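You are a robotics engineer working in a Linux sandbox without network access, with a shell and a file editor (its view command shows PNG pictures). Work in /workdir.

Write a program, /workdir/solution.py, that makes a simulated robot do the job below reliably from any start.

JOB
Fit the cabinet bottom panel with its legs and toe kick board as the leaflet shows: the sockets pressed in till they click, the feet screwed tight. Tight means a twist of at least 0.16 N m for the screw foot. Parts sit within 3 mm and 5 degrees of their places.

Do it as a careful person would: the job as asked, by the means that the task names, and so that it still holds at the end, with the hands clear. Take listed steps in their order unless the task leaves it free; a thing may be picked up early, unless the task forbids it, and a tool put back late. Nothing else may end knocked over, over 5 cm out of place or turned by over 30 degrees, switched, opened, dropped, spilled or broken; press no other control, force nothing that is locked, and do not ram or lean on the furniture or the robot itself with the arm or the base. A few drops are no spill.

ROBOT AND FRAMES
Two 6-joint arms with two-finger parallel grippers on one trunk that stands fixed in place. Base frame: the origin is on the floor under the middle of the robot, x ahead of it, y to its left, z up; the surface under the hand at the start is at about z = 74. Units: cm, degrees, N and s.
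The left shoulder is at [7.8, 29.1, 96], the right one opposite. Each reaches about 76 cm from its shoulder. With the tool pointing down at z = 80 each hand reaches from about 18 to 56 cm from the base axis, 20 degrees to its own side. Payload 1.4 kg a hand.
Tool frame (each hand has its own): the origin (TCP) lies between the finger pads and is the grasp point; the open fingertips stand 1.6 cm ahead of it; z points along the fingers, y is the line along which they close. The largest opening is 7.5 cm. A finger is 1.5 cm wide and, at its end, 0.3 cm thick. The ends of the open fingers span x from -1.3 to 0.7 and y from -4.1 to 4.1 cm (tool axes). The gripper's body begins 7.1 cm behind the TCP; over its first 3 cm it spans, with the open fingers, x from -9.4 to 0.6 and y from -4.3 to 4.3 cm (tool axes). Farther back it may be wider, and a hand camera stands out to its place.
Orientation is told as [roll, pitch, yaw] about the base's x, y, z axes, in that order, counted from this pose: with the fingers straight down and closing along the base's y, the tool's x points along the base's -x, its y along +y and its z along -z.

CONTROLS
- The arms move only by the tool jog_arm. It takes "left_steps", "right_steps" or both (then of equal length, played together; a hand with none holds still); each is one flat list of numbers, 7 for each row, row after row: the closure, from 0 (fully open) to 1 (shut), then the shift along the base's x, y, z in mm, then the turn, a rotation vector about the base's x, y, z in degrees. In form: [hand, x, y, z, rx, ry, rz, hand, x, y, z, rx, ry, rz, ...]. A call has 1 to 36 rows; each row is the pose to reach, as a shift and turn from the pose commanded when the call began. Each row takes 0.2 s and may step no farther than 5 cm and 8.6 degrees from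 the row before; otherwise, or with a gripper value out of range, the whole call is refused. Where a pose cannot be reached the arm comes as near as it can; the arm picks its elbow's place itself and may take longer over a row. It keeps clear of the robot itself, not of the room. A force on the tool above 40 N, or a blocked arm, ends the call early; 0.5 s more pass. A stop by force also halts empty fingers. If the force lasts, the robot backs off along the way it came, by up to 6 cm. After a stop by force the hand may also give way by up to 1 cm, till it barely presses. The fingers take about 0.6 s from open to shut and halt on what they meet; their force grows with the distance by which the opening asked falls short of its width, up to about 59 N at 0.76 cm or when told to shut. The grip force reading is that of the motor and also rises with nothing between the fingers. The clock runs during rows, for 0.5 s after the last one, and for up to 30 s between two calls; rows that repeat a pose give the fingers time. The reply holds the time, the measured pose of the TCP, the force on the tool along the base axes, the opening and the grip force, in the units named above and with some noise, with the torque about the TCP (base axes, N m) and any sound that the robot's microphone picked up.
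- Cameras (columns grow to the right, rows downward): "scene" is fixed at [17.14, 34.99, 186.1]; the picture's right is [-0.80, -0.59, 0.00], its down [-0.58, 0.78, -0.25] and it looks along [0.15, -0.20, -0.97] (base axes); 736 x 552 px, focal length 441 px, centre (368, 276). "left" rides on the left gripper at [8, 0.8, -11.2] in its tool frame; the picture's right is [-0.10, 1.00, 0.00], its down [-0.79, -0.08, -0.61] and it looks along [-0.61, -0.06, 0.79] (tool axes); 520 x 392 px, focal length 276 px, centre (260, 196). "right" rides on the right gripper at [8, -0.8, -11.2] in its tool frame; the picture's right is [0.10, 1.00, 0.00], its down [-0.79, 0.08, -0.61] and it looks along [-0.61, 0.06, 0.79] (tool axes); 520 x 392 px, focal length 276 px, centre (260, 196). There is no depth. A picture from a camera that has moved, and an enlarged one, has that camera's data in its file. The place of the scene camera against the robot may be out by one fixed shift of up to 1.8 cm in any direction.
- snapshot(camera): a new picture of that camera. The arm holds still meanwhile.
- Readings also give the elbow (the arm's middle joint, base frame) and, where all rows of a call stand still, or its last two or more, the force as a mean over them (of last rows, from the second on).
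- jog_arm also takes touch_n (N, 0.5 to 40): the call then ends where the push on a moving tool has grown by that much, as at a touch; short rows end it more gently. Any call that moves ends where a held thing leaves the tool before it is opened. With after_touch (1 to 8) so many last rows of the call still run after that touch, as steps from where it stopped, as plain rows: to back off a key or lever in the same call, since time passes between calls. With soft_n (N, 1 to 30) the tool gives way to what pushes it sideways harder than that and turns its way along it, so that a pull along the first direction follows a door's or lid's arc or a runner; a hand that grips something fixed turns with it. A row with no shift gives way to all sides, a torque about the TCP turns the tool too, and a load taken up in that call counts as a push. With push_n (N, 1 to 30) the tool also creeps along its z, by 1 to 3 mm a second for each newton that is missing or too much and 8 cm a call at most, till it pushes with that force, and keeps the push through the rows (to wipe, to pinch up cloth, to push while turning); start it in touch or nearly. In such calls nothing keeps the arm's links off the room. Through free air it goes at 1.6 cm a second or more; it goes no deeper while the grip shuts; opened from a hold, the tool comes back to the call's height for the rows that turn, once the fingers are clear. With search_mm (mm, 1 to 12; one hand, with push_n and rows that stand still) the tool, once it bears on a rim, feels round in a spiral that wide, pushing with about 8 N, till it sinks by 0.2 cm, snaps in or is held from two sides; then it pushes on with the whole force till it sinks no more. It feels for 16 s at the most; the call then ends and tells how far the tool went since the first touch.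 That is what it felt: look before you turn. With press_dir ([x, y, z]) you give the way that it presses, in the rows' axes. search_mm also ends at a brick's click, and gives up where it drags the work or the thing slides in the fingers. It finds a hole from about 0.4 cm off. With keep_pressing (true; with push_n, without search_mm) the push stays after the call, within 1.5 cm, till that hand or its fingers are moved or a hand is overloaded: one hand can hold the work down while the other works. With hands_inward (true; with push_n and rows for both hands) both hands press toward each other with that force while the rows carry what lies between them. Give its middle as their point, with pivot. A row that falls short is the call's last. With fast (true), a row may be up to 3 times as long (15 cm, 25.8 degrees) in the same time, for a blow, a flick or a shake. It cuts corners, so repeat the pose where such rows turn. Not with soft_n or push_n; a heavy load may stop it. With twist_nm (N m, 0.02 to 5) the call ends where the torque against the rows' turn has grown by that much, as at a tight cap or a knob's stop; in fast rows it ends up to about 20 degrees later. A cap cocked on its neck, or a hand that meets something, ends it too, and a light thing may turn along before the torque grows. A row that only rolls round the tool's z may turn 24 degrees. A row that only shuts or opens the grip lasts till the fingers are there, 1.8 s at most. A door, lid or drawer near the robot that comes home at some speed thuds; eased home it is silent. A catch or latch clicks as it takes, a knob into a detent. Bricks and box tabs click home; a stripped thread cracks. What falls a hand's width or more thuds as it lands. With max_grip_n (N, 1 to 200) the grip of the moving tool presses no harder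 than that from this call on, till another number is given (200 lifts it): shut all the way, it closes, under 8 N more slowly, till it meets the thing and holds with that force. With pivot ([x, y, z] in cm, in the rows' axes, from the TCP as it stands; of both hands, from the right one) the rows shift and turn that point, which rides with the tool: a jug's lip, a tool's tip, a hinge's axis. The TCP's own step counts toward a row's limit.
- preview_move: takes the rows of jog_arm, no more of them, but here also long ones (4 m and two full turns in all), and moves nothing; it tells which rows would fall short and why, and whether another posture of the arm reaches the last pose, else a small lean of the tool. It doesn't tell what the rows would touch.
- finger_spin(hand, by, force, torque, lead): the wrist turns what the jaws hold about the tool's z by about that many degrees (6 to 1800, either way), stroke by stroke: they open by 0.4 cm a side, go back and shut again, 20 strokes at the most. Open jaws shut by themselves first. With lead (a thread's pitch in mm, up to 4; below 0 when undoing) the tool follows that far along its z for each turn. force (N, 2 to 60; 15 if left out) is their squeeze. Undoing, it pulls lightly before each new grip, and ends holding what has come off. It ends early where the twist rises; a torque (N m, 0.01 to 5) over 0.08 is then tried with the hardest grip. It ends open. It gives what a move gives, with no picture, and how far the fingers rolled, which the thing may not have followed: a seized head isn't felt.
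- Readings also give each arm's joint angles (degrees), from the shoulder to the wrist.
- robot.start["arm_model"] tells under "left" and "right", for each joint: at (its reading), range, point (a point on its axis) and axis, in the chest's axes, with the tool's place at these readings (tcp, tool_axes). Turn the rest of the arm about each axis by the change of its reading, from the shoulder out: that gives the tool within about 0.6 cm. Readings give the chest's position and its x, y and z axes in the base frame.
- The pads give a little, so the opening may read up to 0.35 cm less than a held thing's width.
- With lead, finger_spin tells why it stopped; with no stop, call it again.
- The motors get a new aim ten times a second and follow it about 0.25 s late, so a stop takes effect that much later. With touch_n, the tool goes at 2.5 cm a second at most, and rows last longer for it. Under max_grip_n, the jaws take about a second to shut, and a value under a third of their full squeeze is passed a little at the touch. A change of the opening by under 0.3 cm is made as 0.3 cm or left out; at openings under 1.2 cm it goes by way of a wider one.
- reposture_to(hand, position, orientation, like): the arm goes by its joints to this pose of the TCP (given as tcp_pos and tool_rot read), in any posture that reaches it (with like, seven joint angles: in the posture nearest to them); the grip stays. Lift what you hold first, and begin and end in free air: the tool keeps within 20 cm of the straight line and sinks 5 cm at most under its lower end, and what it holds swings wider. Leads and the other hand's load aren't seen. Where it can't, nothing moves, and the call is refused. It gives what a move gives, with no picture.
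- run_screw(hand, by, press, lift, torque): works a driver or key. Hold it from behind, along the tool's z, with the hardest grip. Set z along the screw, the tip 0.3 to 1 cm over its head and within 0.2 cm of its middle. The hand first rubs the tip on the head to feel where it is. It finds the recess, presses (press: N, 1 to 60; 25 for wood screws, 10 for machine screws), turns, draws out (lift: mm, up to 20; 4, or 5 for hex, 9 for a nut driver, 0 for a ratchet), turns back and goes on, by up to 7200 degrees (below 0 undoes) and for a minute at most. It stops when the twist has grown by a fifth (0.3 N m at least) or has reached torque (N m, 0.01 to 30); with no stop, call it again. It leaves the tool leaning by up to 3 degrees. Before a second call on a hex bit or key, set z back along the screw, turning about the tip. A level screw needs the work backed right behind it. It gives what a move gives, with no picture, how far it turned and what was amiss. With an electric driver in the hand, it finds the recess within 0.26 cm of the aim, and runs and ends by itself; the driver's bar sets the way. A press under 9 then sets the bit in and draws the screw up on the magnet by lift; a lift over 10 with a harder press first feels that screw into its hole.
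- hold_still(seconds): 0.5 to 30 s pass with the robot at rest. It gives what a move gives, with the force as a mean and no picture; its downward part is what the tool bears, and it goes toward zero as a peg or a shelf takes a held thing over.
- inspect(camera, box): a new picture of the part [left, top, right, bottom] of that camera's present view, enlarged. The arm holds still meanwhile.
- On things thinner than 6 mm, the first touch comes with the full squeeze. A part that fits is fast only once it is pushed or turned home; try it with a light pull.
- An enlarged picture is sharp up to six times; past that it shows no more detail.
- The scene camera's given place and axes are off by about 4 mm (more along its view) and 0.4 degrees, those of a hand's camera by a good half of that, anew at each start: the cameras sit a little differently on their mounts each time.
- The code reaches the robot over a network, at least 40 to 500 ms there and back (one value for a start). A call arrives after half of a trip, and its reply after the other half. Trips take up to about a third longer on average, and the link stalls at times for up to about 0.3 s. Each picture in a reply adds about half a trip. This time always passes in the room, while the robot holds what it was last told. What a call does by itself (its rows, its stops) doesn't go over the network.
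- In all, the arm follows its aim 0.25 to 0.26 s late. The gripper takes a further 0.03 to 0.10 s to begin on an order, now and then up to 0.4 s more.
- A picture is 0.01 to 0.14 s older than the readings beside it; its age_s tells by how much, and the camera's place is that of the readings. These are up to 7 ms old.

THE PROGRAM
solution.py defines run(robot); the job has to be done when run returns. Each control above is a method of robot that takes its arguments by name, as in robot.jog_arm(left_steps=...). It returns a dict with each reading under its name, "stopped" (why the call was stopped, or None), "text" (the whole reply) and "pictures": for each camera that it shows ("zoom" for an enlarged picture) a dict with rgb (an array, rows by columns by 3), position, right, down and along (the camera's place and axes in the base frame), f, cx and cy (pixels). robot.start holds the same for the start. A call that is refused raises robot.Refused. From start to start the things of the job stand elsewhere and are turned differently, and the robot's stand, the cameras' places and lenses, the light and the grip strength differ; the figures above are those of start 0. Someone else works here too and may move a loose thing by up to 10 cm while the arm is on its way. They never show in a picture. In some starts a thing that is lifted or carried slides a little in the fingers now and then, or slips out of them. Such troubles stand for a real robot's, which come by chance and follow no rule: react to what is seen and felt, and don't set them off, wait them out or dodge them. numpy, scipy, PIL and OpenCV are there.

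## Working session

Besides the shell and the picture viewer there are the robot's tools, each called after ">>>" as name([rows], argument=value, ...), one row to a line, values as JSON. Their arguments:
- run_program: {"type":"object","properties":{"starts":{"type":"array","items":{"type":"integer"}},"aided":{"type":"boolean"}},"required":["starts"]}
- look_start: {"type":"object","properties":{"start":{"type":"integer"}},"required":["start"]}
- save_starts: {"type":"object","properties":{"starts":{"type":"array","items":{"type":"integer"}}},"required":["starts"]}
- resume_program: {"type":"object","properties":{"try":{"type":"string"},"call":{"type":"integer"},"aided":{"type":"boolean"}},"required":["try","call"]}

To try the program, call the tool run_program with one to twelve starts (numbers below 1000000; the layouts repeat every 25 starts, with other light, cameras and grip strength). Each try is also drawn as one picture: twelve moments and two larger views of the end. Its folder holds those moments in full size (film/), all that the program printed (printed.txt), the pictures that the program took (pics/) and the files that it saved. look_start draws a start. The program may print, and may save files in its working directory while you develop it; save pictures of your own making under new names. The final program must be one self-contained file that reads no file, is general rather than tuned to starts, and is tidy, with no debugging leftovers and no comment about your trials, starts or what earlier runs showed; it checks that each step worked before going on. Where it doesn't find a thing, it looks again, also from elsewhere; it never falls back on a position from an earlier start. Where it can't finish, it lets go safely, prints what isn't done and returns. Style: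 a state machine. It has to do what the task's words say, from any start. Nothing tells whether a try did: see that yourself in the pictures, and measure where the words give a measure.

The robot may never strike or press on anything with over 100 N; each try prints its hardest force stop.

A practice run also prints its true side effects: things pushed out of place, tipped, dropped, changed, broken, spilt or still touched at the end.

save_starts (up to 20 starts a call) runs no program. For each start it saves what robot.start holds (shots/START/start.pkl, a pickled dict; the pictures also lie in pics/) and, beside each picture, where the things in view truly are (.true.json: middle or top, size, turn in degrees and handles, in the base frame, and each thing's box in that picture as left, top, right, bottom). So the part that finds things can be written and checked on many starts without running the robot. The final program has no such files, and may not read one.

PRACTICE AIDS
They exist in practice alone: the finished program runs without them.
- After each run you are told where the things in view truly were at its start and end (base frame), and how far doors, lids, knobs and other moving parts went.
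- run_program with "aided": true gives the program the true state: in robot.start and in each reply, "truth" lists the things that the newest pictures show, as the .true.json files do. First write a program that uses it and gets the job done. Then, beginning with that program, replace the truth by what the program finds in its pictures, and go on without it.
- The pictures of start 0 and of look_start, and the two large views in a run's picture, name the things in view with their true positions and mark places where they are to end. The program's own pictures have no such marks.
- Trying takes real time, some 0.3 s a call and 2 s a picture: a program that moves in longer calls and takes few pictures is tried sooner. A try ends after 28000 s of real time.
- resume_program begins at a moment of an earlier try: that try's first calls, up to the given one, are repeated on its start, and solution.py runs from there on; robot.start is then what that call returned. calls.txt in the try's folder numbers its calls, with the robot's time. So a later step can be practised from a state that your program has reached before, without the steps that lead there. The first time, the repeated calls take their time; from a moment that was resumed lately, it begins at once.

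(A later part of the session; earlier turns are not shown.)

>>> run_program(starts=[1,2,6,0], aided=true)

```text
start 1: the program ran to its end; ended at 1357 s after 666 calls; force stops 0; side effects: none; picture: runs/022_start1/film.png
truly, at the start (base frame, cm): plinth leg middle [28.5, -19.3, 77.8], turned -179.0 degrees; plinth leg middle [66.7, -11.4, 77.8], turned -33.0 degrees; plinth leg middle [68.7, -26.5, 77.8], turned 138.0 degrees; plinth leg middle [64.3, -1.4, 77.8], turned 92.0 degrees; kick clip middle [36.6, 26.0, 74.8], turned 129.0 degrees; kick clip middle [56.1, 44.5, 74.8], turned -174.0 degrees; toe kick board middle [48.0, -37.5, 79.4], turned -15.0 degrees; leg socket middle [64.7, 37.1, 75.8], turned 55.0 degrees; screw foot middle [28.7, -4.3, 75.6], turned 25.0 degrees; leg socket middle [32.4, 34.4, 75.8], turned -25.0 degrees; screw foot middle [28.7, 3.1, 75.6], turned -178.0 degrees; leg socket middle [43.1, 43.7, 75.8], turned -96.0 degrees; screw foot middle [41.1, -17.2, 75.8], turned -90.0 degrees; leg socket middle [53.6, 26.0, 76.6], turned -91.0 degrees; screw foot middle [41.1, -25.2, 75.8], turned -90.0 degrees; leg holder middle [45.0, -21.2, 74.9], turned -90.0 degrees
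truly, at the end (base frame, cm): plinth leg middle [51.7, 15.5, 80.6], turned -179.0 degrees; plinth leg middle [39.9, 15.5, 80.6], turned -2.0 degrees; plinth leg middle [51.7, -5.5, 80.6], turned 178.0 degrees; plinth leg middle [39.9, -5.5, 80.6], turned -2.0 degrees; kick clip middle [38.7, -5.6, 79.2], turned -88.0 degrees; kick clip middle [38.7, 15.5, 79.2], turned -88.0 degrees; toe kick board middle [33.1, 5.3, 80.6], turned 90.0 degrees; leg socket middle [39.9, -5.5, 76.6], turned 90.0 degrees; screw foot middle [51.7, -5.5, 84.5], turned -32.0 degrees; leg socket middle [39.9, 15.5, 76.6], turned -90.0 degrees; screw foot middle [51.7, 15.5, 84.5], turned -129.0 degrees; leg socket middle [51.7, -5.5, 76.6], turned -90.0 degrees; screw foot middle [39.9, 15.5, 84.5], turned -91.0 degrees; leg socket middle [51.7, 15.4, 76.6], turned -90.0 degrees; screw foot middle [39.9, -5.5, 84.5], turned -81.0 degrees
All parts are fitted.

start 2: the program ran to its end; ended at 1512 s after 759 calls; force stops 1, the hardest at 40 N; side effects: lg foot3 on the floor; picture: runs/022_start2/film.png
truly, at the start (base frame, cm): plinth leg middle [66.1, 8.5, 77.8], turned -127.0 degrees; plinth leg middle [67.1, -2.1, 77.8], turned -43.0 degrees; plinth leg middle [68.2, -18.0, 77.8], turned 53.0 degrees; plinth leg middle [70.0, -25.9, 75.5], turned -95.0 degrees; kick clip middle [40.4, 53.8, 74.8], turned -107.0 degrees; kick clip middle [38.0, 40.4, 74.8], turned 179.0 degrees; toe kick board middle [55.5, -30.6, 79.4], turned 2.0 degrees; leg socket middle [52.3, 39.3, 76.6], turned -86.0 degrees; screw foot middle [33.1, -4.7, 75.6], turned -110.0 degrees; leg socket middle [52.8, 30.7, 76.6], turned -86.0 degrees; screw foot middle [37.0,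 -21.0, 75.8], turned -94.0 degrees; leg socket middle [36.7, 31.2, 75.8], turned 84.0 degrees; screw foot middle [33.4, -13.3, 75.7], turned -114.0 degrees; leg socket middle [59.3, 50.1, 75.8], turned -12.0 degrees; screw foot middle [44.8, -21.5, 75.8], turned -94.0 degrees; leg holder middle [48.9, -17.7, 74.9], turned -94.0 degrees
truly, at the end (base frame, cm): plinth leg middle [56.8, 20.4, 80.6], turned -90.0 degrees; plinth leg middle [45.0, 20.4, 80.6], turned 0.0 degrees; plinth leg middle [56.9, -0.6, 80.6], turned 90.0 degrees; plinth leg middle [45.1, -0.5, 80.6], turned -90.0 degrees; kick clip middle [43.9, -0.5, 79.2], turned -90.0 degrees; kick clip middle [43.7, 20.3, 79.2], turned -89.0 degrees; toe kick board middle [55.5, -30.6, 79.4], turned 2.0 degrees; leg socket middle [56.9, -0.5, 76.6], turned -90.0 degrees; screw foot middle [56.8, 20.4, 84.5], turned -49.0 degrees; leg socket middle [56.8, 20.4, 76.6], turned -90.0 degrees; screw foot middle [49.9, 1.4, 77.4], turned 129.0 degrees; leg socket middle [45.0, 20.4, 76.6], turned 90.0 degrees; screw foot middle [32.9, 0.3, 1.6], turned -12.0 degrees; leg socket middle [45.1, -0.6, 76.6], turned -90.0 degrees; screw foot middle [44.8, -21.4, 75.8], turned -94.0 degrees; board holder middle [55.5, -31.6, 75.2], turned -178.0 degrees
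stopped early

start 6: the program ran to its end; ended at 1476 s after 715 calls; force stops 0; side effects: none; picture: runs/022_start6/film.png
truly, at the start (base frame, cm): plinth leg middle [66.0, 11.6, 77.8], turned -117.0 degrees; plinth leg middle [53.9, -15.2, 78.0], turned -90.0 degrees; plinth leg middle [68.7, 1.8, 77.8], turned -23.0 degrees; plinth leg middle [70.0, -11.1, 77.8], turned -80.0 degrees; kick clip middle [51.4, 56.6, 74.8], turned 87.0 degrees; kick clip middle [33.6, 25.1, 74.8], turned -143.0 degrees; toe kick board middle [53.5, -39.7, 78.8], turned -169.0 degrees; leg socket middle [75.5, 41.2, 75.8], turned -117.0 degrees; screw foot middle [38.3, -7.2, 75.8], turned -90.0 degrees; leg socket middle [51.6, 37.5, 76.6], turned -92.0 degrees; screw foot middle [32.6, -17.1, 75.6], turned -27.0 degrees; leg socket middle [36.0, 34.7, 75.8], turned -101.0 degrees; screw foot middle [46.1, -7.2, 75.8], turned -90.0 degrees; leg socket middle [42.2, 45.5, 75.8], turned 156.0 degrees; screw foot middle [64.5, -26.8, 75.6], turned -73.0 degrees; socket holder middle [55.8, 41.6, 74.9], turned -92.0 degrees
truly, at the end (base frame, cm): plinth leg middle [56.7, 4.6, 80.6], turned -90.0 degrees; plinth leg middle [45.0, 25.6, 80.6], turned -89.0 degrees; plinth leg middle [56.8, 25.6, 80.6], turned -2.0 degrees; plinth leg middle [44.9, 4.7, 80.6], turned -92.0 degrees; kick clip middle [43.7, 4.7, 79.2], turned -91.0 degrees; kick clip middle [43.8, 25.7, 79.2], turned -93.0 degrees; toe kick board middle [40.4, 8.6, 80.6], turned -90.0 degrees; leg socket middle [44.9, 4.7, 76.6], turned -90.0 degrees; screw foot middle [44.9, 4.7, 84.5], turned -96.0 degrees; leg socket middle [56.8, 25.6, 76.6], turned -90.0 degrees; screw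 foot middle [56.8, 25.6, 84.5], turned 8.0 degrees; leg socket middle [56.7, 4.6, 76.6], turned -90.0 degrees; screw foot middle [45.0, 25.6, 84.5], turned -78.0 degrees; leg socket middle [45.0, 25.7, 76.6], turned 90.0 degrees; screw foot middle [56.7, 4.6, 84.5], turned -46.0 degrees
All parts are fitted.

start 0: the program ran to its end; ended at 1553 s after 652 calls; force stops 0; side effects: none; picture: runs/022_start0/film.png
truly, at the start (base frame, cm): plinth leg middle [61.2, -25.3, 75.5], turned -103.0 degrees; plinth leg middle [44.9, -40.9, 77.8], turned -90.0 degrees; plinth leg middle [49.2, -25.9, 77.8], turned 164.0 degrees; plinth leg middle [58.3, -17.6, 77.8], turned -141.0 degrees; kick clip middle [25.0, 14.8, 74.8], turned 0.0 degrees; kick clip middle [29.9, 39.4, 74.8], turned 22.0 degrees; toe kick board middle [41.9, -31.5, 79.4], turned 2.0 degrees; leg socket middle [60.9, 40.9, 75.8], turned 59.0 degrees; screw foot middle [22.8, -8.8, 75.6], turned 156.0 degrees; leg socket middle [39.5, 54.9, 75.8], turned -149.0 degrees; screw foot middle [23.4, -17.0, 75.6], turned 172.0 degrees; leg socket middle [60.1, 50.1, 75.8], turned -74.0 degrees; screw foot middle [57.4, 13.9, 75.6], turned 21.0 degrees; leg socket middle [50.0, 32.7, 76.6], turned -90.0 degrees; screw foot middle [36.1, -20.2, 75.8], turned -90.0 degrees; cabinet bottom panel middle [39.9, 10.0, 74.9], turned -90.0 degrees
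truly, at the end (base frame, cm): plinth leg middle [35.0, -0.6, 80.6], turned -180.0 degrees; plinth leg middle [46.7, 20.4, 80.6], turned -92.0 degrees; plinth leg middle [46.8, -0.6, 80.6], turned 89.0 degrees; plinth leg middle [34.9, 20.4, 80.6], turned -91.0 degrees; kick clip middle [33.8, -0.7, 79.2], turned -90.0 degrees; kick clip middle [33.7, 20.5, 79.2], turned -91.0 degrees; toe kick board middle [41.9, -31.5, 79.4], turned 2.0 degrees; leg socket middle [34.9, 20.4, 76.6], turned 90.0 degrees; screw foot middle [34.9, 20.4, 84.5], turned 13.0 degrees; leg socket middle [46.8, -0.6, 76.6], turned 90.0 degrees; screw foot middle [46.8, -0.6, 84.5], turned 110.0 degrees; leg socket middle [35.0, -0.6, 76.6], turned -90.0 degrees; screw foot middle [46.7, 20.4, 84.5], turned 15.0 degrees; leg socket middle [46.7, 20.4, 76.6], turned -90.0 degrees; screw foot middle [40.9, -3.4, 77.4], turned -86.0 degrees; cabinet bottom panel middle [39.7, 9.9, 74.9], turned -90.0 degrees
stopped early
```

```bash
cd /workdir; python dev/log.py 022
```

```text
022_start0 t=1552  SURVEY@30 | soL@49 0.54+ | soL@67 0.55+ | soL@84 SURVEY@86 | soL@88 0.48+ | soL@106 0.55+ | leR@123 T | leR@127 T | leR@130 0.14+ | leR@149 -0.21+ | leR@165 T | leR@168 1.75- 0.08+ | leR>@193 | leL>@207 | leL@224 T | leL@227 -0.08+ | clL@243 4.78+ | clR@265 4.24+ | foL@289 1.05+ screwL210.0 t0.09 t0.18 t0.27 t0.29 t0.34 | foR@379 -0.06+ v0.15 v0.12 v0.13 SURVEY@401 | foR@403 SURVEY@405 | foR@411 | foR@413 [417 the fingers missed the foot] SURVEY@420 | foR@436 1.34+ screwL135.0 t0.29 t0.40 t0.59 | foR>@528 | foL@544 | foL@547 1.20+ screwL210.0 t0.17 t0.28 t0.26 t0.35 SURVEY@636
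022_start1 t=1357  SURVEY@30 | soL@49 0.48+ | soL@67 1.20- 0.57+ | soL@94 0.46+ | soL@112 0.45+ | leL@129 T | leL@132 0.01+ | leR@148 T | leR@152 0.12+ | leR@171 T | leR@174 0.29+ | leL@191 T | leL@196 -0.14+ | clL@214 4.52+ | clL@233 3.83+ v0.30 v0.48 | foL@255 1.10+ screwL165.0 t0.27 t0.32 t0.42 | foR@334 [341 the fingers missed the foot] SURVEY@344 | foR@346 1.28+ screwR127.5 t0.14 t0.22 t0.30 t0.31 t0.31 t0.31 t0.31 t0.32 t0.31 t0.34 | foR@445 1.47+ screwL210.0 t0.14 t0.18 t0.29 t0.24 t0.27 t0.30 t0.30 t0.35 | foR@540 1.24+ screwR225.0 t0.10 t0.12 t0.34 | boR>@623 | boR>@626 | boR>@628 put0.48 SURVEY@642 | boR@644 -0.00+ DONE
022_start2 t=1512  SURVEY@30 | soL@49 0.88- 0.81+ {72 jog_arm {'stopped': 'stopped in row 4 (left hand): the arm was blocked; the commanded pose is now the me} {73 jog_arm {'stopped': 'stopped in row 8 (left hand): the arm was blocked; the commanded pose is now the me} {74 jog_arm {'stops so far': 2}} {76 jog_arm {'stops so far': 2}} {78 jog_arm {'stops so far': 2}} {80 jog_arm {'stops so far': 2}} {81 jog_arm {'stops so far': 2}} {82 jog_arm {'stops so far': 2}} 0.75+ {83 jog_arm {'stops so far': 2}} {84 jog_arm {'stops so far': 2}} {85 jog_arm {'stopped': 'stopped in row 3 (left hand): the arm was blocked; the commanded pose is now the me} {86 jog_arm {'stopped': 'stopped in row 8 (left hand): the arm was blocked; the commanded pose is now the me} {87 jog_arm {'stops so far': 4}} {89 jog_arm {'stops so far': 4}} {91 jog_arm {'stops so far': 4}} {93 jog_arm {'stops so far': 4}} {94 jog_arm {'stops so far': 4}} {95 jog_arm {'stops so far': 4}} 0.76+ {96 jog_arm {'stops so far': 4}} {97 jog_arm {'stops so far': 4}} {98 jog_arm {'stopped': 'stopped in row 3 (left hand): the arm was blocked; the commanded pose is now the me} {99 jog_arm {'stopped':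 'stopped in row 8 (left hand): the arm was blocked; the commanded pose is now the me} {100 jog_arm {'stops so far': 6}} {102 jog_arm {'stops so far': 6}} {104 jog_arm {'stops so far': 6}} {106 jog_arm {'stops so far': 6}} {107 jog_arm {'stops so far': 6}} {108 jog_arm {'stops so far': 6}} 0.78+ {109 jog_arm {'stops so far': 6}} {110 jog_arm {'stops so far': 6}} {111 jog_arm {'stopped': 'stopped in row 3 (left hand): the arm was blocked; the commanded pose is now the me} {112 jog_arm {'stopped': 'stopped in row 8 (left hand): the arm was blocked; the commanded pose is now the me} {113 jog_arm {'stops so far': 8}} {115 jog_arm {'stops so far': 8}} {117 jog_arm {'stops so far': 8}} {119 jog_arm {'stops so far': 8}} {120 jog_arm {'stops so far': 8}} {121 jog_arm {'stops so far': 8}} 0.81+ {122 jog_arm {'stops so far': 8}} {123 jog_arm {'stops so far': 8}} {124 jog_arm {'stopped': 'stopped in row 1 (left hand): the arm was blocked; the commanded pose is now the me} {125 jog_arm {'stopped': 'stopped in row 8 (left hand): the arm was blocked; the commanded pose is now the me} {126 jog_arm {'stops so far': 10}} [126 the socket does not go home] {127 jog_arm {'stops so far': 10}} {128 reposture_to {'stops so far': 10}} {129 jog_arm {'stops so far': 10}} {131 jog_arm {'stops so far': 10}} {132 jog_arm {'stops so far': 10}} {133 jog_arm {'stops so far': 10}} {134 jog_arm {'stops so far': 10}} {135 jog_arm {'stops so far': 10}} | soL@136 {137 jog_arm {'stops so far': 10}} {139 jog_arm {'stops so far': 10}} {140 jog_arm {'stops so far': 10}} {141 jog_arm {'stops so far': 10}} {143 jog_arm {'stops so far': 10}} {145 jog_arm {'stops so far': 10}} {147 jog_arm {'stops so far': 10}} {148 jog_arm {'stops so far': 10}} 0.86- {149 jog_arm {'stops so far': 10}} {151 jog_arm {'stops so far':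 10}} {153 jog_arm {'stops so far': 10}} {154 jog_arm {'stops so far': 10}} 0.78+ {155 jog_arm {'stops so far': 10}} {156 jog_arm {'stops so far': 10}} {157 jog_arm {'stops so far': 10}} {158 jog_arm {'stopped': 'stopped in row 1 (left hand): the arm was blocked; the commanded pose is now the me} {159 jog_arm {'stops so far': 11}} {161 jog_arm {'stops so far': 11}} {163 jog_arm {'stops so far': 11}} {165 jog_arm {'stops so far': 11}} {166 jog_arm {'stops so far': 11}} {167 jog_arm {'stops so far': 11}} 0.93- {168 jog_arm {'stops so far': 11}} {170 jog_arm {'stops so far': 11}} {172 jog_arm {'stops so far': 11}} {174 jog_arm {'stops so far': 11}} {175 jog_arm {'stops so far': 11}} {176 jog_arm {'stops so far': 11}} 0.35+ {178 jog_arm {'stops so far': 11}} {179 jog_arm {'stops so far': 11}} {180 jog_arm {'stops so far': 11}} | soL@181 {182 jog_arm {'stops so far': 11}} {183 reposture_to {'stops so far': 11}} {185 jog_arm {'stops so far': 11}} {186 jog_arm {'stops so far': 11}} {187 jog_arm {'stops so far': 11}} {189 jog_arm {'stops so far': 11}} {191 jog_arm {'stops so far': 11}} {193 jog_arm {'stops so far': 11}} {194 jog_arm {'stops so far': 11}} 0.70+ {195 jog_arm {'stopped': 'stopped in row 4 (left hand): the arm was blocked; the commanded pose is now the me} {197 jog_arm {'stops so far': 13}} {198 jog_arm {'stops so far': 13}} {199 jog_arm {'stops so far': 13}} | soL@200 {201 jog_arm {'stops so far': 13}} {202 reposture_to {'stops so far': 13}} {204 jog_arm {'stops so far': 13}} {205 jog_arm {'stops so far': 13}} {206 jog_arm {'stops so far': 13}} {208 jog_arm {'stops so far': 13}} {210 jog_arm {'stops so far': 13}} {212 jog_arm {'stops so far': 13}} {213 jog_arm {'stops so far': 13}} 0.94- {214 jog_arm {'stops so far': 13}} {216 jog_arm {'stops so far': 13}} {218 jog_arm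 {'stops so far': 13}} {219 jog_arm {'stops so far': 13}} 0.38+ {220 jog_arm {'stops so far': 13}} {222 jog_arm {'stops so far': 13}} {223 jog_arm {'stops so far': 13}} {224 jog_arm {'stops so far': 13}} | soL@225 {226 jog_arm {'stops so far': 13}} {228 jog_arm {'stops so far': 13}} {229 jog_arm {'stops so far': 13}} {230 jog_arm {'stops so far': 13}} {232 jog_arm {'stops so far': 13}} {234 jog_arm {'stops so far': 13}} {236 jog_arm {'stops so far': 13}} {237 jog_arm {'stops so far': 13}} 0.56+ {238 jog_arm {'stops so far': 13}} {240 jog_arm {'stops so far': 13}} {241 jog_arm {'stops so far': 13}} {242 jog_arm {'stops so far': 13}} | leL@243 {244 jog_arm {'stops so far': 13}} T | leL@246 {247 jog_arm {'stops so far': 13}} {249 jog_arm {'stops so far': 13}} {250 jog_arm {'stops so far': 13}} {251 jog_arm {'stops so far': 13}} {253 jog_arm {'stops so far': 13}} {255 jog_arm {'stops so far': 13}} {257 jog_arm {'stops so far': 13}} {259 jog_arm {'stops so far': 13}} {260 jog_arm {'stops so far': 13}} -0.10+ {261 jog_arm {'stops so far': 13}} {262 jog_arm {'stops so far': 13}} {263 jog_arm {'stops so far': 13}} | leR@264 {265 jog_arm {'stops so far': 13}} {266 jog_arm {'stops so far': 13}} {267 jog_arm {'stops so far': 13}} T | leR@269 {270 jog_arm {'stops so far': 13}} {272 jog_arm {'stops so far': 13}} {273 jog_arm {'stops so far': 13}} {274 jog_arm {'stops so far': 13}} {276 jog_arm {'stops so far': 13}} {278 jog_arm {'stops so far': 13}} {280 jog_arm {'stops so far': 13}} {281 jog_arm {'stops so far': 13}} 0.38+ {282 jog_arm {'stops so far': 13}} {283 jog_arm {'stops so far': 13}} {284 jog_arm {'stops so far': 13}} {285 jog_arm {'stops so far': 13}} | leR@286 {287 jog_arm {'stops so far': 13}} T | leR@289 {290 jog_arm {'stops so far': 13}} {292 jog_arm {'stops so far': 13}}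 {293 jog_arm {'stops so far': 13}} {294 jog_arm {'stops so far': 13}} [294 the leg does not come free] {295 jog_arm {'stops so far': 13}} {296 reposture_to {'stops so far': 13}} {297 jog_arm {'stops so far': 13}} {299 jog_arm {'stops so far': 13}} {300 jog_arm {'stops so far': 13}} {301 jog_arm {'stops so far': 13}} {302 jog_arm {'stops so far': 13}} {303 jog_arm {'stops so far': 13}} | leR@304 {305 jog_arm {'stops so far': 13}} T | leR@307 {308 jog_arm {'stops so far': 13}} {310 jog_arm {'stops so far': 13}} {311 jog_arm {'stops so far': 13}} {312 jog_arm {'stops so far': 13}} {314 jog_arm {'stops so far': 13}} {316 jog_arm {'stops so far': 13}} {318 jog_arm {'stops so far': 13}} {319 jog_arm {'stops so far': 13}} 0.31+ {320 jog_arm {'stops so far': 13}} {321 jog_arm {'stops so far': 13}} {322 jog_arm {'stops so far': 13}} {323 jog_arm {'stops so far': 13}} | leR>@324 {325 jog_arm {'stops so far': 13}} {327 jog_arm {'stops so far': 13}} {328 jog_arm {'stops so far': 13}} {329 jog_arm {'stops so far': 13}} short0.5 {331 jog_arm {'stops so far': 13}} {333 jog_arm {'stops so far': 13}} {334 jog_arm {'stops so far': 13}} {335 jog_arm {'stops so far': 13}} {336 jog_arm {'stops so far': 13}} {337 jog_arm {'stops so far': 13}} | leL>@338 {339 jog_arm {'stops so far': 13}} {340 jog_arm {'stops so far': 13}} {341 jog_arm {'stops so far': 13}} {343 jog_arm {'stops so far': 13}} {344 jog_arm {'stops so far': 13}} {345 jog_arm {'stops so far': 13}} {347 jog_arm {'stops so far': 13}} {349 jog_arm {'stops so far': 13}} {350 jog_arm {'stops so far': 13}} {351 jog_arm {'stops so far': 13}} {352 jog_arm {'stops so far': 13}} {353 jog_arm {'stops so far': 13}} | leL>@354 {355 jog_arm {'stops so far': 13}} {357 jog_arm {'stops so far': 13}} {358 jog_arm {'stops so far': 13}} {359 jog_arm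 {'stops so far': 13}} {361 jog_arm {'stops so far': 13}} {363 jog_arm {'stops so far': 13}} {364 jog_arm {'stops so far': 13}} {365 jog_arm {'stops so far': 13}} {366 jog_arm {'stops so far': 13}} {367 jog_arm {'stops so far': 13}} | leL@368 {369 jog_arm {'stops so far': 13}} T | leL@371 {372 jog_arm {'stops so far': 13}} {374 jog_arm {'stops so far': 13}} {375 jog_arm {'stops so far': 13}} {376 jog_arm {'stops so far': 13}} {378 jog_arm {'stops so far': 13}} {380 jog_arm {'stops so far': 13}} {382 jog_arm {'stops so far': 13}} {384 jog_arm {'stops so far': 13}} {385 jog_arm {'stops so far': 13}} {386 jog_arm {'stops so far': 13}} -0.11+ {387 jog_arm {'stops so far': 13}} {388 jog_arm {'stops so far': 13}} {389 jog_arm {'stops so far': 13}} | clL@390 {391 jog_arm {'stops so far': 13}} {393 jog_arm {'stops so far': 13}} {394 jog_arm {'stops so far': 13}} {395 jog_arm {'stops so far': 13}} {397 jog_arm {'stops so far': 13}} {399 jog_arm {'stops so far': 13}} {401 jog_arm {'stops so far': 13}} {402 jog_arm {'stops so far': 13}} {403 jog_arm {'stops so far': 13}} 6.08- {404 jog_arm {'stops so far': 13}} {406 jog_arm {'stops so far': 13}} {408 jog_arm {'stops so far': 13}} {409 jog_arm {'stops so far': 13}} 6.08- {410 jog_arm {'stops so far': 13}} {412 jog_arm {'stops so far': 13}} {414 jog_arm {'stops so far': 13}} {415 jog_arm {'stops so far': 13}} 4.29+ {416 jog_arm {'stops so far': 13}} {417 jog_arm {'stops so far': 13}} {419 jog_arm {'stops so far': 13}} {420 jog_arm {'stops so far': 13}} {421 jog_arm {'stops so far': 13}} | clL@422 {423 jog_arm {'stops so far': 13}} {425 jog_arm {'stops so far': 13}} {426 jog_arm {'stops so far': 13}} {427 jog_arm {'stops so far': 13}} {429 jog_arm {'stops so far': 13}} {431 jog_arm {'stops so far': 13}} {433 jog_arm {'stops so far': 13}}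 {434 jog_arm {'stops so far': 13}} 4.49+ {435 jog_arm {'stops so far': 13}} {436 jog_arm {'stops so far': 13}} {438 jog_arm {'stops so far': 13}} {440 jog_arm {'stops so far': 13}} {442 jog_arm {'stops so far': 13}} {443 jog_arm {'stops so far': 13}} {444 jog_arm {'stops so far': 13}} v0.58 | foL@445 {446 jog_arm {'stops so far': 13}} {448 jog_arm {'stops so far': 13}} {449 jog_arm {'stops so far': 13}} {450 jog_arm {'stops so far': 13}} {452 jog_arm {'stops so far': 13}} {454 jog_arm {'stops so far': 13}} {456 jog_arm {'stopped': 'stopped in row 14 (left hand): the force on the tool passed its limit at 40 N (the } {457 jog_arm {'stops so far': '14, the hardest at 40 N'}} {458 jog_arm {'stops so far': '14, the hardest at 40 N'}} 1.02+ {459 jog_arm {'stops so far': '14, the hardest at 40 N'}} {460 jog_arm {'stops so far': '14, the hardest at 40 N'}} {461 jog_arm {'stops so far': '14, the hardest at 40 N'}} {463 jog_arm {'stops so far': '14, the hardest at 40 N'}} {464 reposture_to {'stops so far': '14, the hardest at 40 N'}} screwL142.5 {466 jog_arm {'stops so far': '14, the hardest at 40 N'}} {467 jog_arm {'stops so far': '14, the hardest at 40 N'}} {468 jog_arm {'stops so far': '14, the hardest at 40 N'}} {469 jog_arm {'stops so far': '14, the hardest at 40 N'}} {470 jog_arm {'stops so far': '14, the hardest at 40 N'}} {471 jog_arm {'stops so far': '14, the hardest at 40 N'}} {472 jog_arm {'stops so far': '14, the hardest at 40 N'}} {473 jog_arm {'stops so far': '14, the hardest at 40 N'}} {474 jog_arm {'stops so far': '14, the hardest at 40 N'}} {475 jog_arm {'stops so far': '14, the hardest at 40 N'}} {476 jog_arm {'stops so far': '14, the hardest at 40 N'}} {477 jog_arm {'stops so far': '14, the hardest at 40 N'}} {478 jog_arm {'stops so far': '14, the hardest at 40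 N'}} {479 jog_arm {'stops so far': '14, the hardest at 40 N'}} {480 jog_arm {'stops so far': '14, the hardest at 40 N'}} {481 jog_arm {'stops so far': '14, the hardest at 40 N'}} {482 jog_arm {'stops so far': '14, the hardest at 40 N'}} {483 jog_arm {'stops so far': '14, the hardest at 40 N'}} {484 jog_arm {'stops so far': '14, the hardest at 40 N'}} {485 jog_arm {'stops so far': '14, the hardest at 40 N'}} {486 jog_arm {'stops so far': '14, the hardest at 40 N'}} {487 jog_arm {'stops so far': '14, the hardest at 40 N'}} {488 jog_arm {'stops so far': '14, the hardest at 40 N'}} {489 jog_arm {'stops so far': '14, the hardest at 40 N'}} {490 jog_arm {'stops so far': '14, the hardest at 40 N'}} {491 jog_arm {'stops so far': '14, the hardest at 40 N'}} {492 jog_arm {'stops so far': '14, the hardest at 40 N'}} {493 jog_arm {'stops so far': '14, the hardest at 40 N'}} {494 jog_arm {'stops so far': '14, the hardest at 40 N'}} {495 jog_arm {'stops so far': '14, the hardest at 40 N'}} {496 jog_arm {'stops so far': '14, the hardest at 40 N'}} {497 jog_arm {'stops so far': '14, the hardest at 40 N'}} {498 jog_arm {'stops so far': '14, the hardest at 40 N'}} {499 jog_arm {'stops so far': '14, the hardest at 40 N'}} {500 jog_arm {'stops so far': '14, the hardest at 40 N'}} {501 jog_arm {'stops so far': '14, the hardest at 40 N'}} {502 jog_arm {'stops so far': '14, the hardest at 40 N'}} {503 jog_arm {'stops so far': '14, the hardest at 40 N'}} {504 jog_arm {'stops so far': '14, the hardest at 40 N'}} {505 jog_arm {'stops so far': '14, the hardest at 40 N'}} {506 jog_arm {'stops so far': '14, the hardest at 40 N'}} {507 jog_arm {'stops so far': '14, the hardest at 40 N'}} {508 jog_arm {'stops so far': '14, the hardest at 40 N'}} {509 jog_arm {'stops so far': '14, the hardest at 40 N'}}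 {510 jog_arm {'stops so far': '14, the hardest at 40 N'}} {511 jog_arm {'stops so far': '14, the hardest at 40 N'}} {512 jog_arm {'stops so far': '14, the hardest at 40 N'}} {513 jog_arm {'stops so far': '14, the hardest at 40 N'}} {514 jog_arm {'stops so far': '14, the hardest at 40 N'}} {515 jog_arm {'stops so far': '14, the hardest at 40 N'}} {516 jog_arm {'stops so far': '14, the hardest at 40 N'}} {517 jog_arm {'stops so far': '14, the hardest at 40 N'}} {518 jog_arm {'stops so far': '14, the hardest at 40 N'}} {519 jog_arm {'stops so far': '14, the hardest at 40 N'}} {520 jog_arm {'stops so far': '14, the hardest at 40 N'}} {521 jog_arm {'stops so far': '14, the hardest at 40 N'}} {522 jog_arm {'stops so far': '14, the hardest at 40 N'}} {523 jog_arm {'stops so far': '14, the hardest at 40 N'}} {524 jog_arm {'stops so far': '14, the hardest at 40 N'}} {525 jog_arm {'stops so far': '14, the hardest at 40 N'}} {526 jog_arm {'stops so far': '14, the hardest at 40 N'}} {527 jog_arm {'stops so far': '14, the hardest at 40 N'}} {529 jog_arm {'stops so far': '14, the hardest at 40 N'}} t0.25 {530 jog_arm {'stops so far': '14, the hardest at 40 N'}} t0.33 {531 jog_arm {'stops so far': '14, the hardest at 40 N'}} {532 jog_arm {'stops so far': '14, the hardest at 40 N'}} {533 jog_arm {'stops so far': '14, the hardest at 40 N'}} | foL@533 {534 jog_arm {'stops so far': '14, the hardest at 40 N'}} {535 reposture_to {'stops so far': '14, the hardest at 40 N'}} {537 jog_arm {'stops so far': '14, the hardest at 40 N'}} {538 jog_arm {'stops so far': '14, the hardest at 40 N'}} {539 jog_arm {'stops so far': '14, the hardest at 40 N'}} {541 jog_arm {'stops so far': '14, the hardest at 40 N'}} {542 reposture_to {'stops so far': '14, the hardest at 40 N'}} [542 the left arm is held back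] {543 jog_arm {'stops so far': '14, the hardest at 40 N'}} {544 reposture_to {'stops so far': '14, the hardest at 40 N'}} {545 jog_arm {'stops so far': '14, the hardest at 40 N'}} {547 jog_arm {'stops so far': '14, the hardest at 40 N'}} {548 jog_arm {'stops so far': '14, the hardest at 40 N'}} {549 jog_arm {'stops so far': '14, the hardest at 40 N'}} {550 jog_arm {'stops so far': '14, the hardest at 40 N'}} {551 jog_arm {'stops so far': '14, the hardest at 40 N'}} put0.00 SURVEY@552 {553 jog_arm {'stops so far': '14, the hardest at 40 N'}} {554 jog_arm {'stops so far': '14, the hardest at 40 N'}} | foL>@555 {556 jog_arm {'stops so far': '14, the hardest at 40 N'}} {557 jog_arm {'stops so far': '14, the hardest at 40 N'}} | foL@558 {559 jog_arm {'stops so far': '14, the hardest at 40 N'}} SURVEY@560 {561 jog_arm {'stops so far': '14, the hardest at 40 N'}} {562 jog_arm {'stops so far': '14, the hardest at 40 N'}} | foL@563 {564 jog_arm {'stops so far': '14, the hardest at 40 N'}} {565 jog_arm {'stops so far': '14, the hardest at 40 N'}} {567 jog_arm {'stops so far': '14, the hardest at 40 N'}} {568 jog_arm {'stops so far': '14, the hardest at 40 N'}} {569 jog_arm {'stops so far': '14, the hardest at 40 N'}} {571 jog_arm {'stops so far': '14, the hardest at 40 N'}} {572 reposture_to {'stops so far': '14, the hardest at 40 N'}} [572 the left arm is held back] {573 jog_arm {'stops so far': '14, the hardest at 40 N'}} {574 reposture_to {'stops so far': '14, the hardest at 40 N'}} {575 jog_arm {'stops so far': '14, the hardest at 40 N'}} {577 jog_arm {'stops so far': '14, the hardest at 40 N'}} {578 jog_arm {'stops so far': '14, the hardest at 40 N'}} {579 jog_arm {'stops so far': '14, the hardest at 40 N'}} {580 jog_arm {'stops so far': '14, the hardest at 40 N'}} {581 jog_arm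 {'stops so far': '14, the hardest at 40 N'}} | foL@582 {583 jog_arm {'stops so far': '14, the hardest at 40 N'}} SURVEY@584 {585 jog_arm {'stops so far': '14, the hardest at 40 N'}} {586 jog_arm {'stops so far': '14, the hardest at 40 N'}} {587 jog_arm {'stops so far': '14, the hardest at 40 N'}} | foL@588 {589 jog_arm {'stops so far': '14, the hardest at 40 N'}} {590 jog_arm {'stops so far': '14, the hardest at 40 N'}} {592 jog_arm {'stops so far': '14, the hardest at 40 N'}} {593 jog_arm {'stops so far': '14, the hardest at 40 N'}} {594 jog_arm {'stops so far': '14, the hardest at 40 N'}} {596 jog_arm {'stops so far': '14, the hardest at 40 N'}} {598 jog_arm {'stops so far': '14, the hardest at 40 N'}} {600 jog_arm {'stops so far': '14, the hardest at 40 N'}} {601 jog_arm {'stops so far': '14, the hardest at 40 N'}} 0.70+ {602 jog_arm {'stops so far': '14, the hardest at 40 N'}} {603 jog_arm {'stops so far': '14, the hardest at 40 N'}} {604 jog_arm {'heard': 'thud', 'stops so far': '14, the hardest at 40 N'}} v0.08 {606 jog_arm {'stops so far': '14, the hardest at 40 N'}} v0.00 {608 jog_arm {'stops so far': '14, the hardest at 40 N'}} v0.15 SURVEY@609 {610 jog_arm {'stops so far': '14, the hardest at 40 N'}} {612 jog_arm {'stops so far': '14, the hardest at 40 N'}} {613 jog_arm {'stops so far': '14, the hardest at 40 N'}} {615 jog_arm {'stops so far': '14, the hardest at 40 N'}} {616 jog_arm {'stops so far': '14, the hardest at 40 N'}} {618 jog_arm {'stops so far': '14, the hardest at 40 N'}} {619 jog_arm {'stops so far': '14, the hardest at 40 N'}} {621 jog_arm {'stops so far': '14, the hardest at 40 N'}} {623 jog_arm {'stops so far': '14, the hardest at 40 N'}} {624 jog_arm {'stops so far': '14, the hardest at 40 N'}} {626 jog_arm {'stops so far': '14, the hardest at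 40 N'}} {628 jog_arm {'stops so far': '14, the hardest at 40 N'}} {629 jog_arm {'stops so far': '14, the hardest at 40 N'}} {631 jog_arm {'stops so far': '14, the hardest at 40 N'}} {632 jog_arm {'stops so far': '14, the hardest at 40 N'}} {634 jog_arm {'stops so far': '14, the hardest at 40 N'}} {635 jog_arm {'stops so far': '14, the hardest at 40 N'}} {637 jog_arm {'stops so far': '14, the hardest at 40 N'}} {638 jog_arm {'stops so far': '14, the hardest at 40 N'}} {640 jog_arm {'stops so far': '14, the hardest at 40 N'}} {641 jog_arm {'stops so far': '14, the hardest at 40 N'}} {643 jog_arm {'stops so far': '14, the hardest at 40 N'}} {644 jog_arm {'stops so far': '14, the hardest at 40 N'}} {646 jog_arm {'stops so far': '14, the hardest at 40 N'}} {648 jog_arm {'stops so far': '14, the hardest at 40 N'}} | foR>@649 {650 jog_arm {'stops so far': '14, the hardest at 40 N'}} {651 jog_arm {'stops so far': '14, the hardest at 40 N'}} {653 jog_arm {'stops so far': '14, the hardest at 40 N'}} {654 jog_arm {'stops so far': '14, the hardest at 40 N'}} {655 jog_arm {'stops so far': '14, the hardest at 40 N'}} {657 jog_arm {'stops so far': '14, the hardest at 40 N'}} {659 jog_arm {'stops so far': '14, the hardest at 40 N'}} {660 jog_arm {'stops so far': '14, the hardest at 40 N'}} {661 jog_arm {'stops so far': '14, the hardest at 40 N'}} {662 jog_arm {'stops so far': '14, the hardest at 40 N'}} {663 jog_arm {'stops so far': '14, the hardest at 40 N'}} | foL@664 {665 jog_arm {'stops so far': '14, the hardest at 40 N'}} {666 jog_arm {'stops so far': '14, the hardest at 40 N'}} {667 jog_arm {'stops so far': '14, the hardest at 40 N'}} {669 jog_arm {'stops so far': '14, the hardest at 40 N'}} {670 jog_arm {'stops so far': '14, the hardest at 40 N'}} {671 jog_arm {'stops so far': '14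, the hardest at 40 N'}} {673 jog_arm {'stops so far': '14, the hardest at 40 N'}} {675 jog_arm {'stops so far': '14, the hardest at 40 N'}} {677 jog_arm {'stops so far': '14, the hardest at 40 N'}} {678 jog_arm {'stops so far': '14, the hardest at 40 N'}} -0.40+ {679 jog_arm {'stops so far': '14, the hardest at 40 N'}} {680 jog_arm {'stops so far': '14, the hardest at 40 N'}} {681 jog_arm {'stops so far': '14, the hardest at 40 N'}} v0.15 {683 jog_arm {'stops so far': '14, the hardest at 40 N'}} v0.00 {685 jog_arm {'stops so far': '14, the hardest at 40 N'}} v0.14 SURVEY@686 {687 jog_arm {'stops so far': '14, the hardest at 40 N'}} {689 jog_arm {'stops so far': '14, the hardest at 40 N'}} {690 jog_arm {'stops so far': '14, the hardest at 40 N'}} {692 jog_arm {'stops so far': '14, the hardest at 40 N'}} {693 jog_arm {'stops so far': '14, the hardest at 40 N'}} {695 jog_arm {'stops so far': '14, the hardest at 40 N'}} {696 jog_arm {'stops so far': '14, the hardest at 40 N'}} {698 jog_arm {'stops so far': '14, the hardest at 40 N'}} {700 jog_arm {'stops so far': '14, the hardest at 40 N'}} {701 jog_arm {'stops so far': '14, the hardest at 40 N'}} {703 jog_arm {'stops so far': '14, the hardest at 40 N'}} {705 jog_arm {'stops so far': '14, the hardest at 40 N'}} {706 jog_arm {'stops so far': '14, the hardest at 40 N'}} {708 jog_arm {'stops so far': '14, the hardest at 40 N'}} {709 jog_arm {'stops so far': '14, the hardest at 40 N'}} {711 jog_arm {'stops so far': '14, the hardest at 40 N'}} {712 jog_arm {'stops so far': '14, the hardest at 40 N'}} {714 jog_arm {'stops so far': '14, the hardest at 40 N'}} {715 jog_arm {'stops so far': '14, the hardest at 40 N'}} | foL>@716 {717 jog_arm {'stops so far': '14, the hardest at 40 N'}} SURVEY@718 {719 jog_arm {'stops so far': '14, the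 hardest at 40 N'}} {721 jog_arm {'stops so far': '14, the hardest at 40 N'}} {722 jog_arm {'stops so far': '14, the hardest at 40 N'}} {724 jog_arm {'stops so far': '14, the hardest at 40 N'}} {725 jog_arm {'stops so far': '14, the hardest at 40 N'}} {727 jog_arm {'stops so far': '14, the hardest at 40 N'}} {728 jog_arm {'stops so far': '14, the hardest at 40 N'}} {730 jog_arm {'stops so far': '14, the hardest at 40 N'}} {731 jog_arm {'stops so far': '14, the hardest at 40 N'}} {733 jog_arm {'stops so far': '14, the hardest at 40 N'}} {734 jog_arm {'stops so far': '14, the hardest at 40 N'}} {736 jog_arm {'stops so far': '14, the hardest at 40 N'}} {737 jog_arm {'stops so far': '14, the hardest at 40 N'}} {739 jog_arm {'stops so far': '14, the hardest at 40 N'}} {741 jog_arm {'stops so far': '14, the hardest at 40 N'}} {743 jog_arm {'stops so far': '14, the hardest at 40 N'}} {744 jog_arm {'stops so far': '14, the hardest at 40 N'}} {746 jog_arm {'stops so far': '14, the hardest at 40 N'}} {748 jog_arm {'stops so far': '14, the hardest at 40 N'}} {750 jog_arm {'stops so far': '14, the hardest at 40 N'}} {751 jog_arm {'stops so far': '14, the hardest at 40 N'}} {753 jog_arm {'stops so far': '14, the hardest at 40 N'}} {755 jog_arm {'stops so far': '14, the hardest at 40 N'}} {'foot': 1} | foR>@756 {757 jog_arm {'stops so far': '14, the hardest at 40 N'}} {758 jog_arm {'stops so far': '14, the hardest at 40 N'}} SURVEY@759
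022_start6 t=1476  SURVEY@29 | soL@48 0.50+ | soL@66 0.47+ | soL@86 0.43+ | soL@103 0.45+ | leL>@121 [126 the leg does not come free] | leL>@136 | leL@150 T | leL@153 -0.09+ | leR@170 | leL@170 T | leL@173 0.03+ | leL@189 0.06+ | leR@205 T | leR@209 0.01+ | clL@225 4.81+ | clL@248 4.04+ v0.59 | foL@270 0.94+ screwL135.0 t0.30 t0.39 | foR@360 1.37+ screwL127.5 t0.33 | foL@456 1.01+ screwL217.5 t0.27 t0.36 | foL@538 1.02+ screwL172.5 t0.12 t0.13 t0.23 t0.30 t0.28 t0.29 t0.36 | boR@642 [649 the board does not come free] | boR@659 [664 the board does not come free] | boR@674 | boR@676 | boR@678 | boR@680 {687 jog_arm {'stopped': 'stopped in row 7 (right hand): the held thing left the tool; the commanded pose is } [687 the right arm was stopped: stopped in row 7 (right hand): the held thing left the ] SURVEY@690 | boR@694 -0.02+ DONE
```

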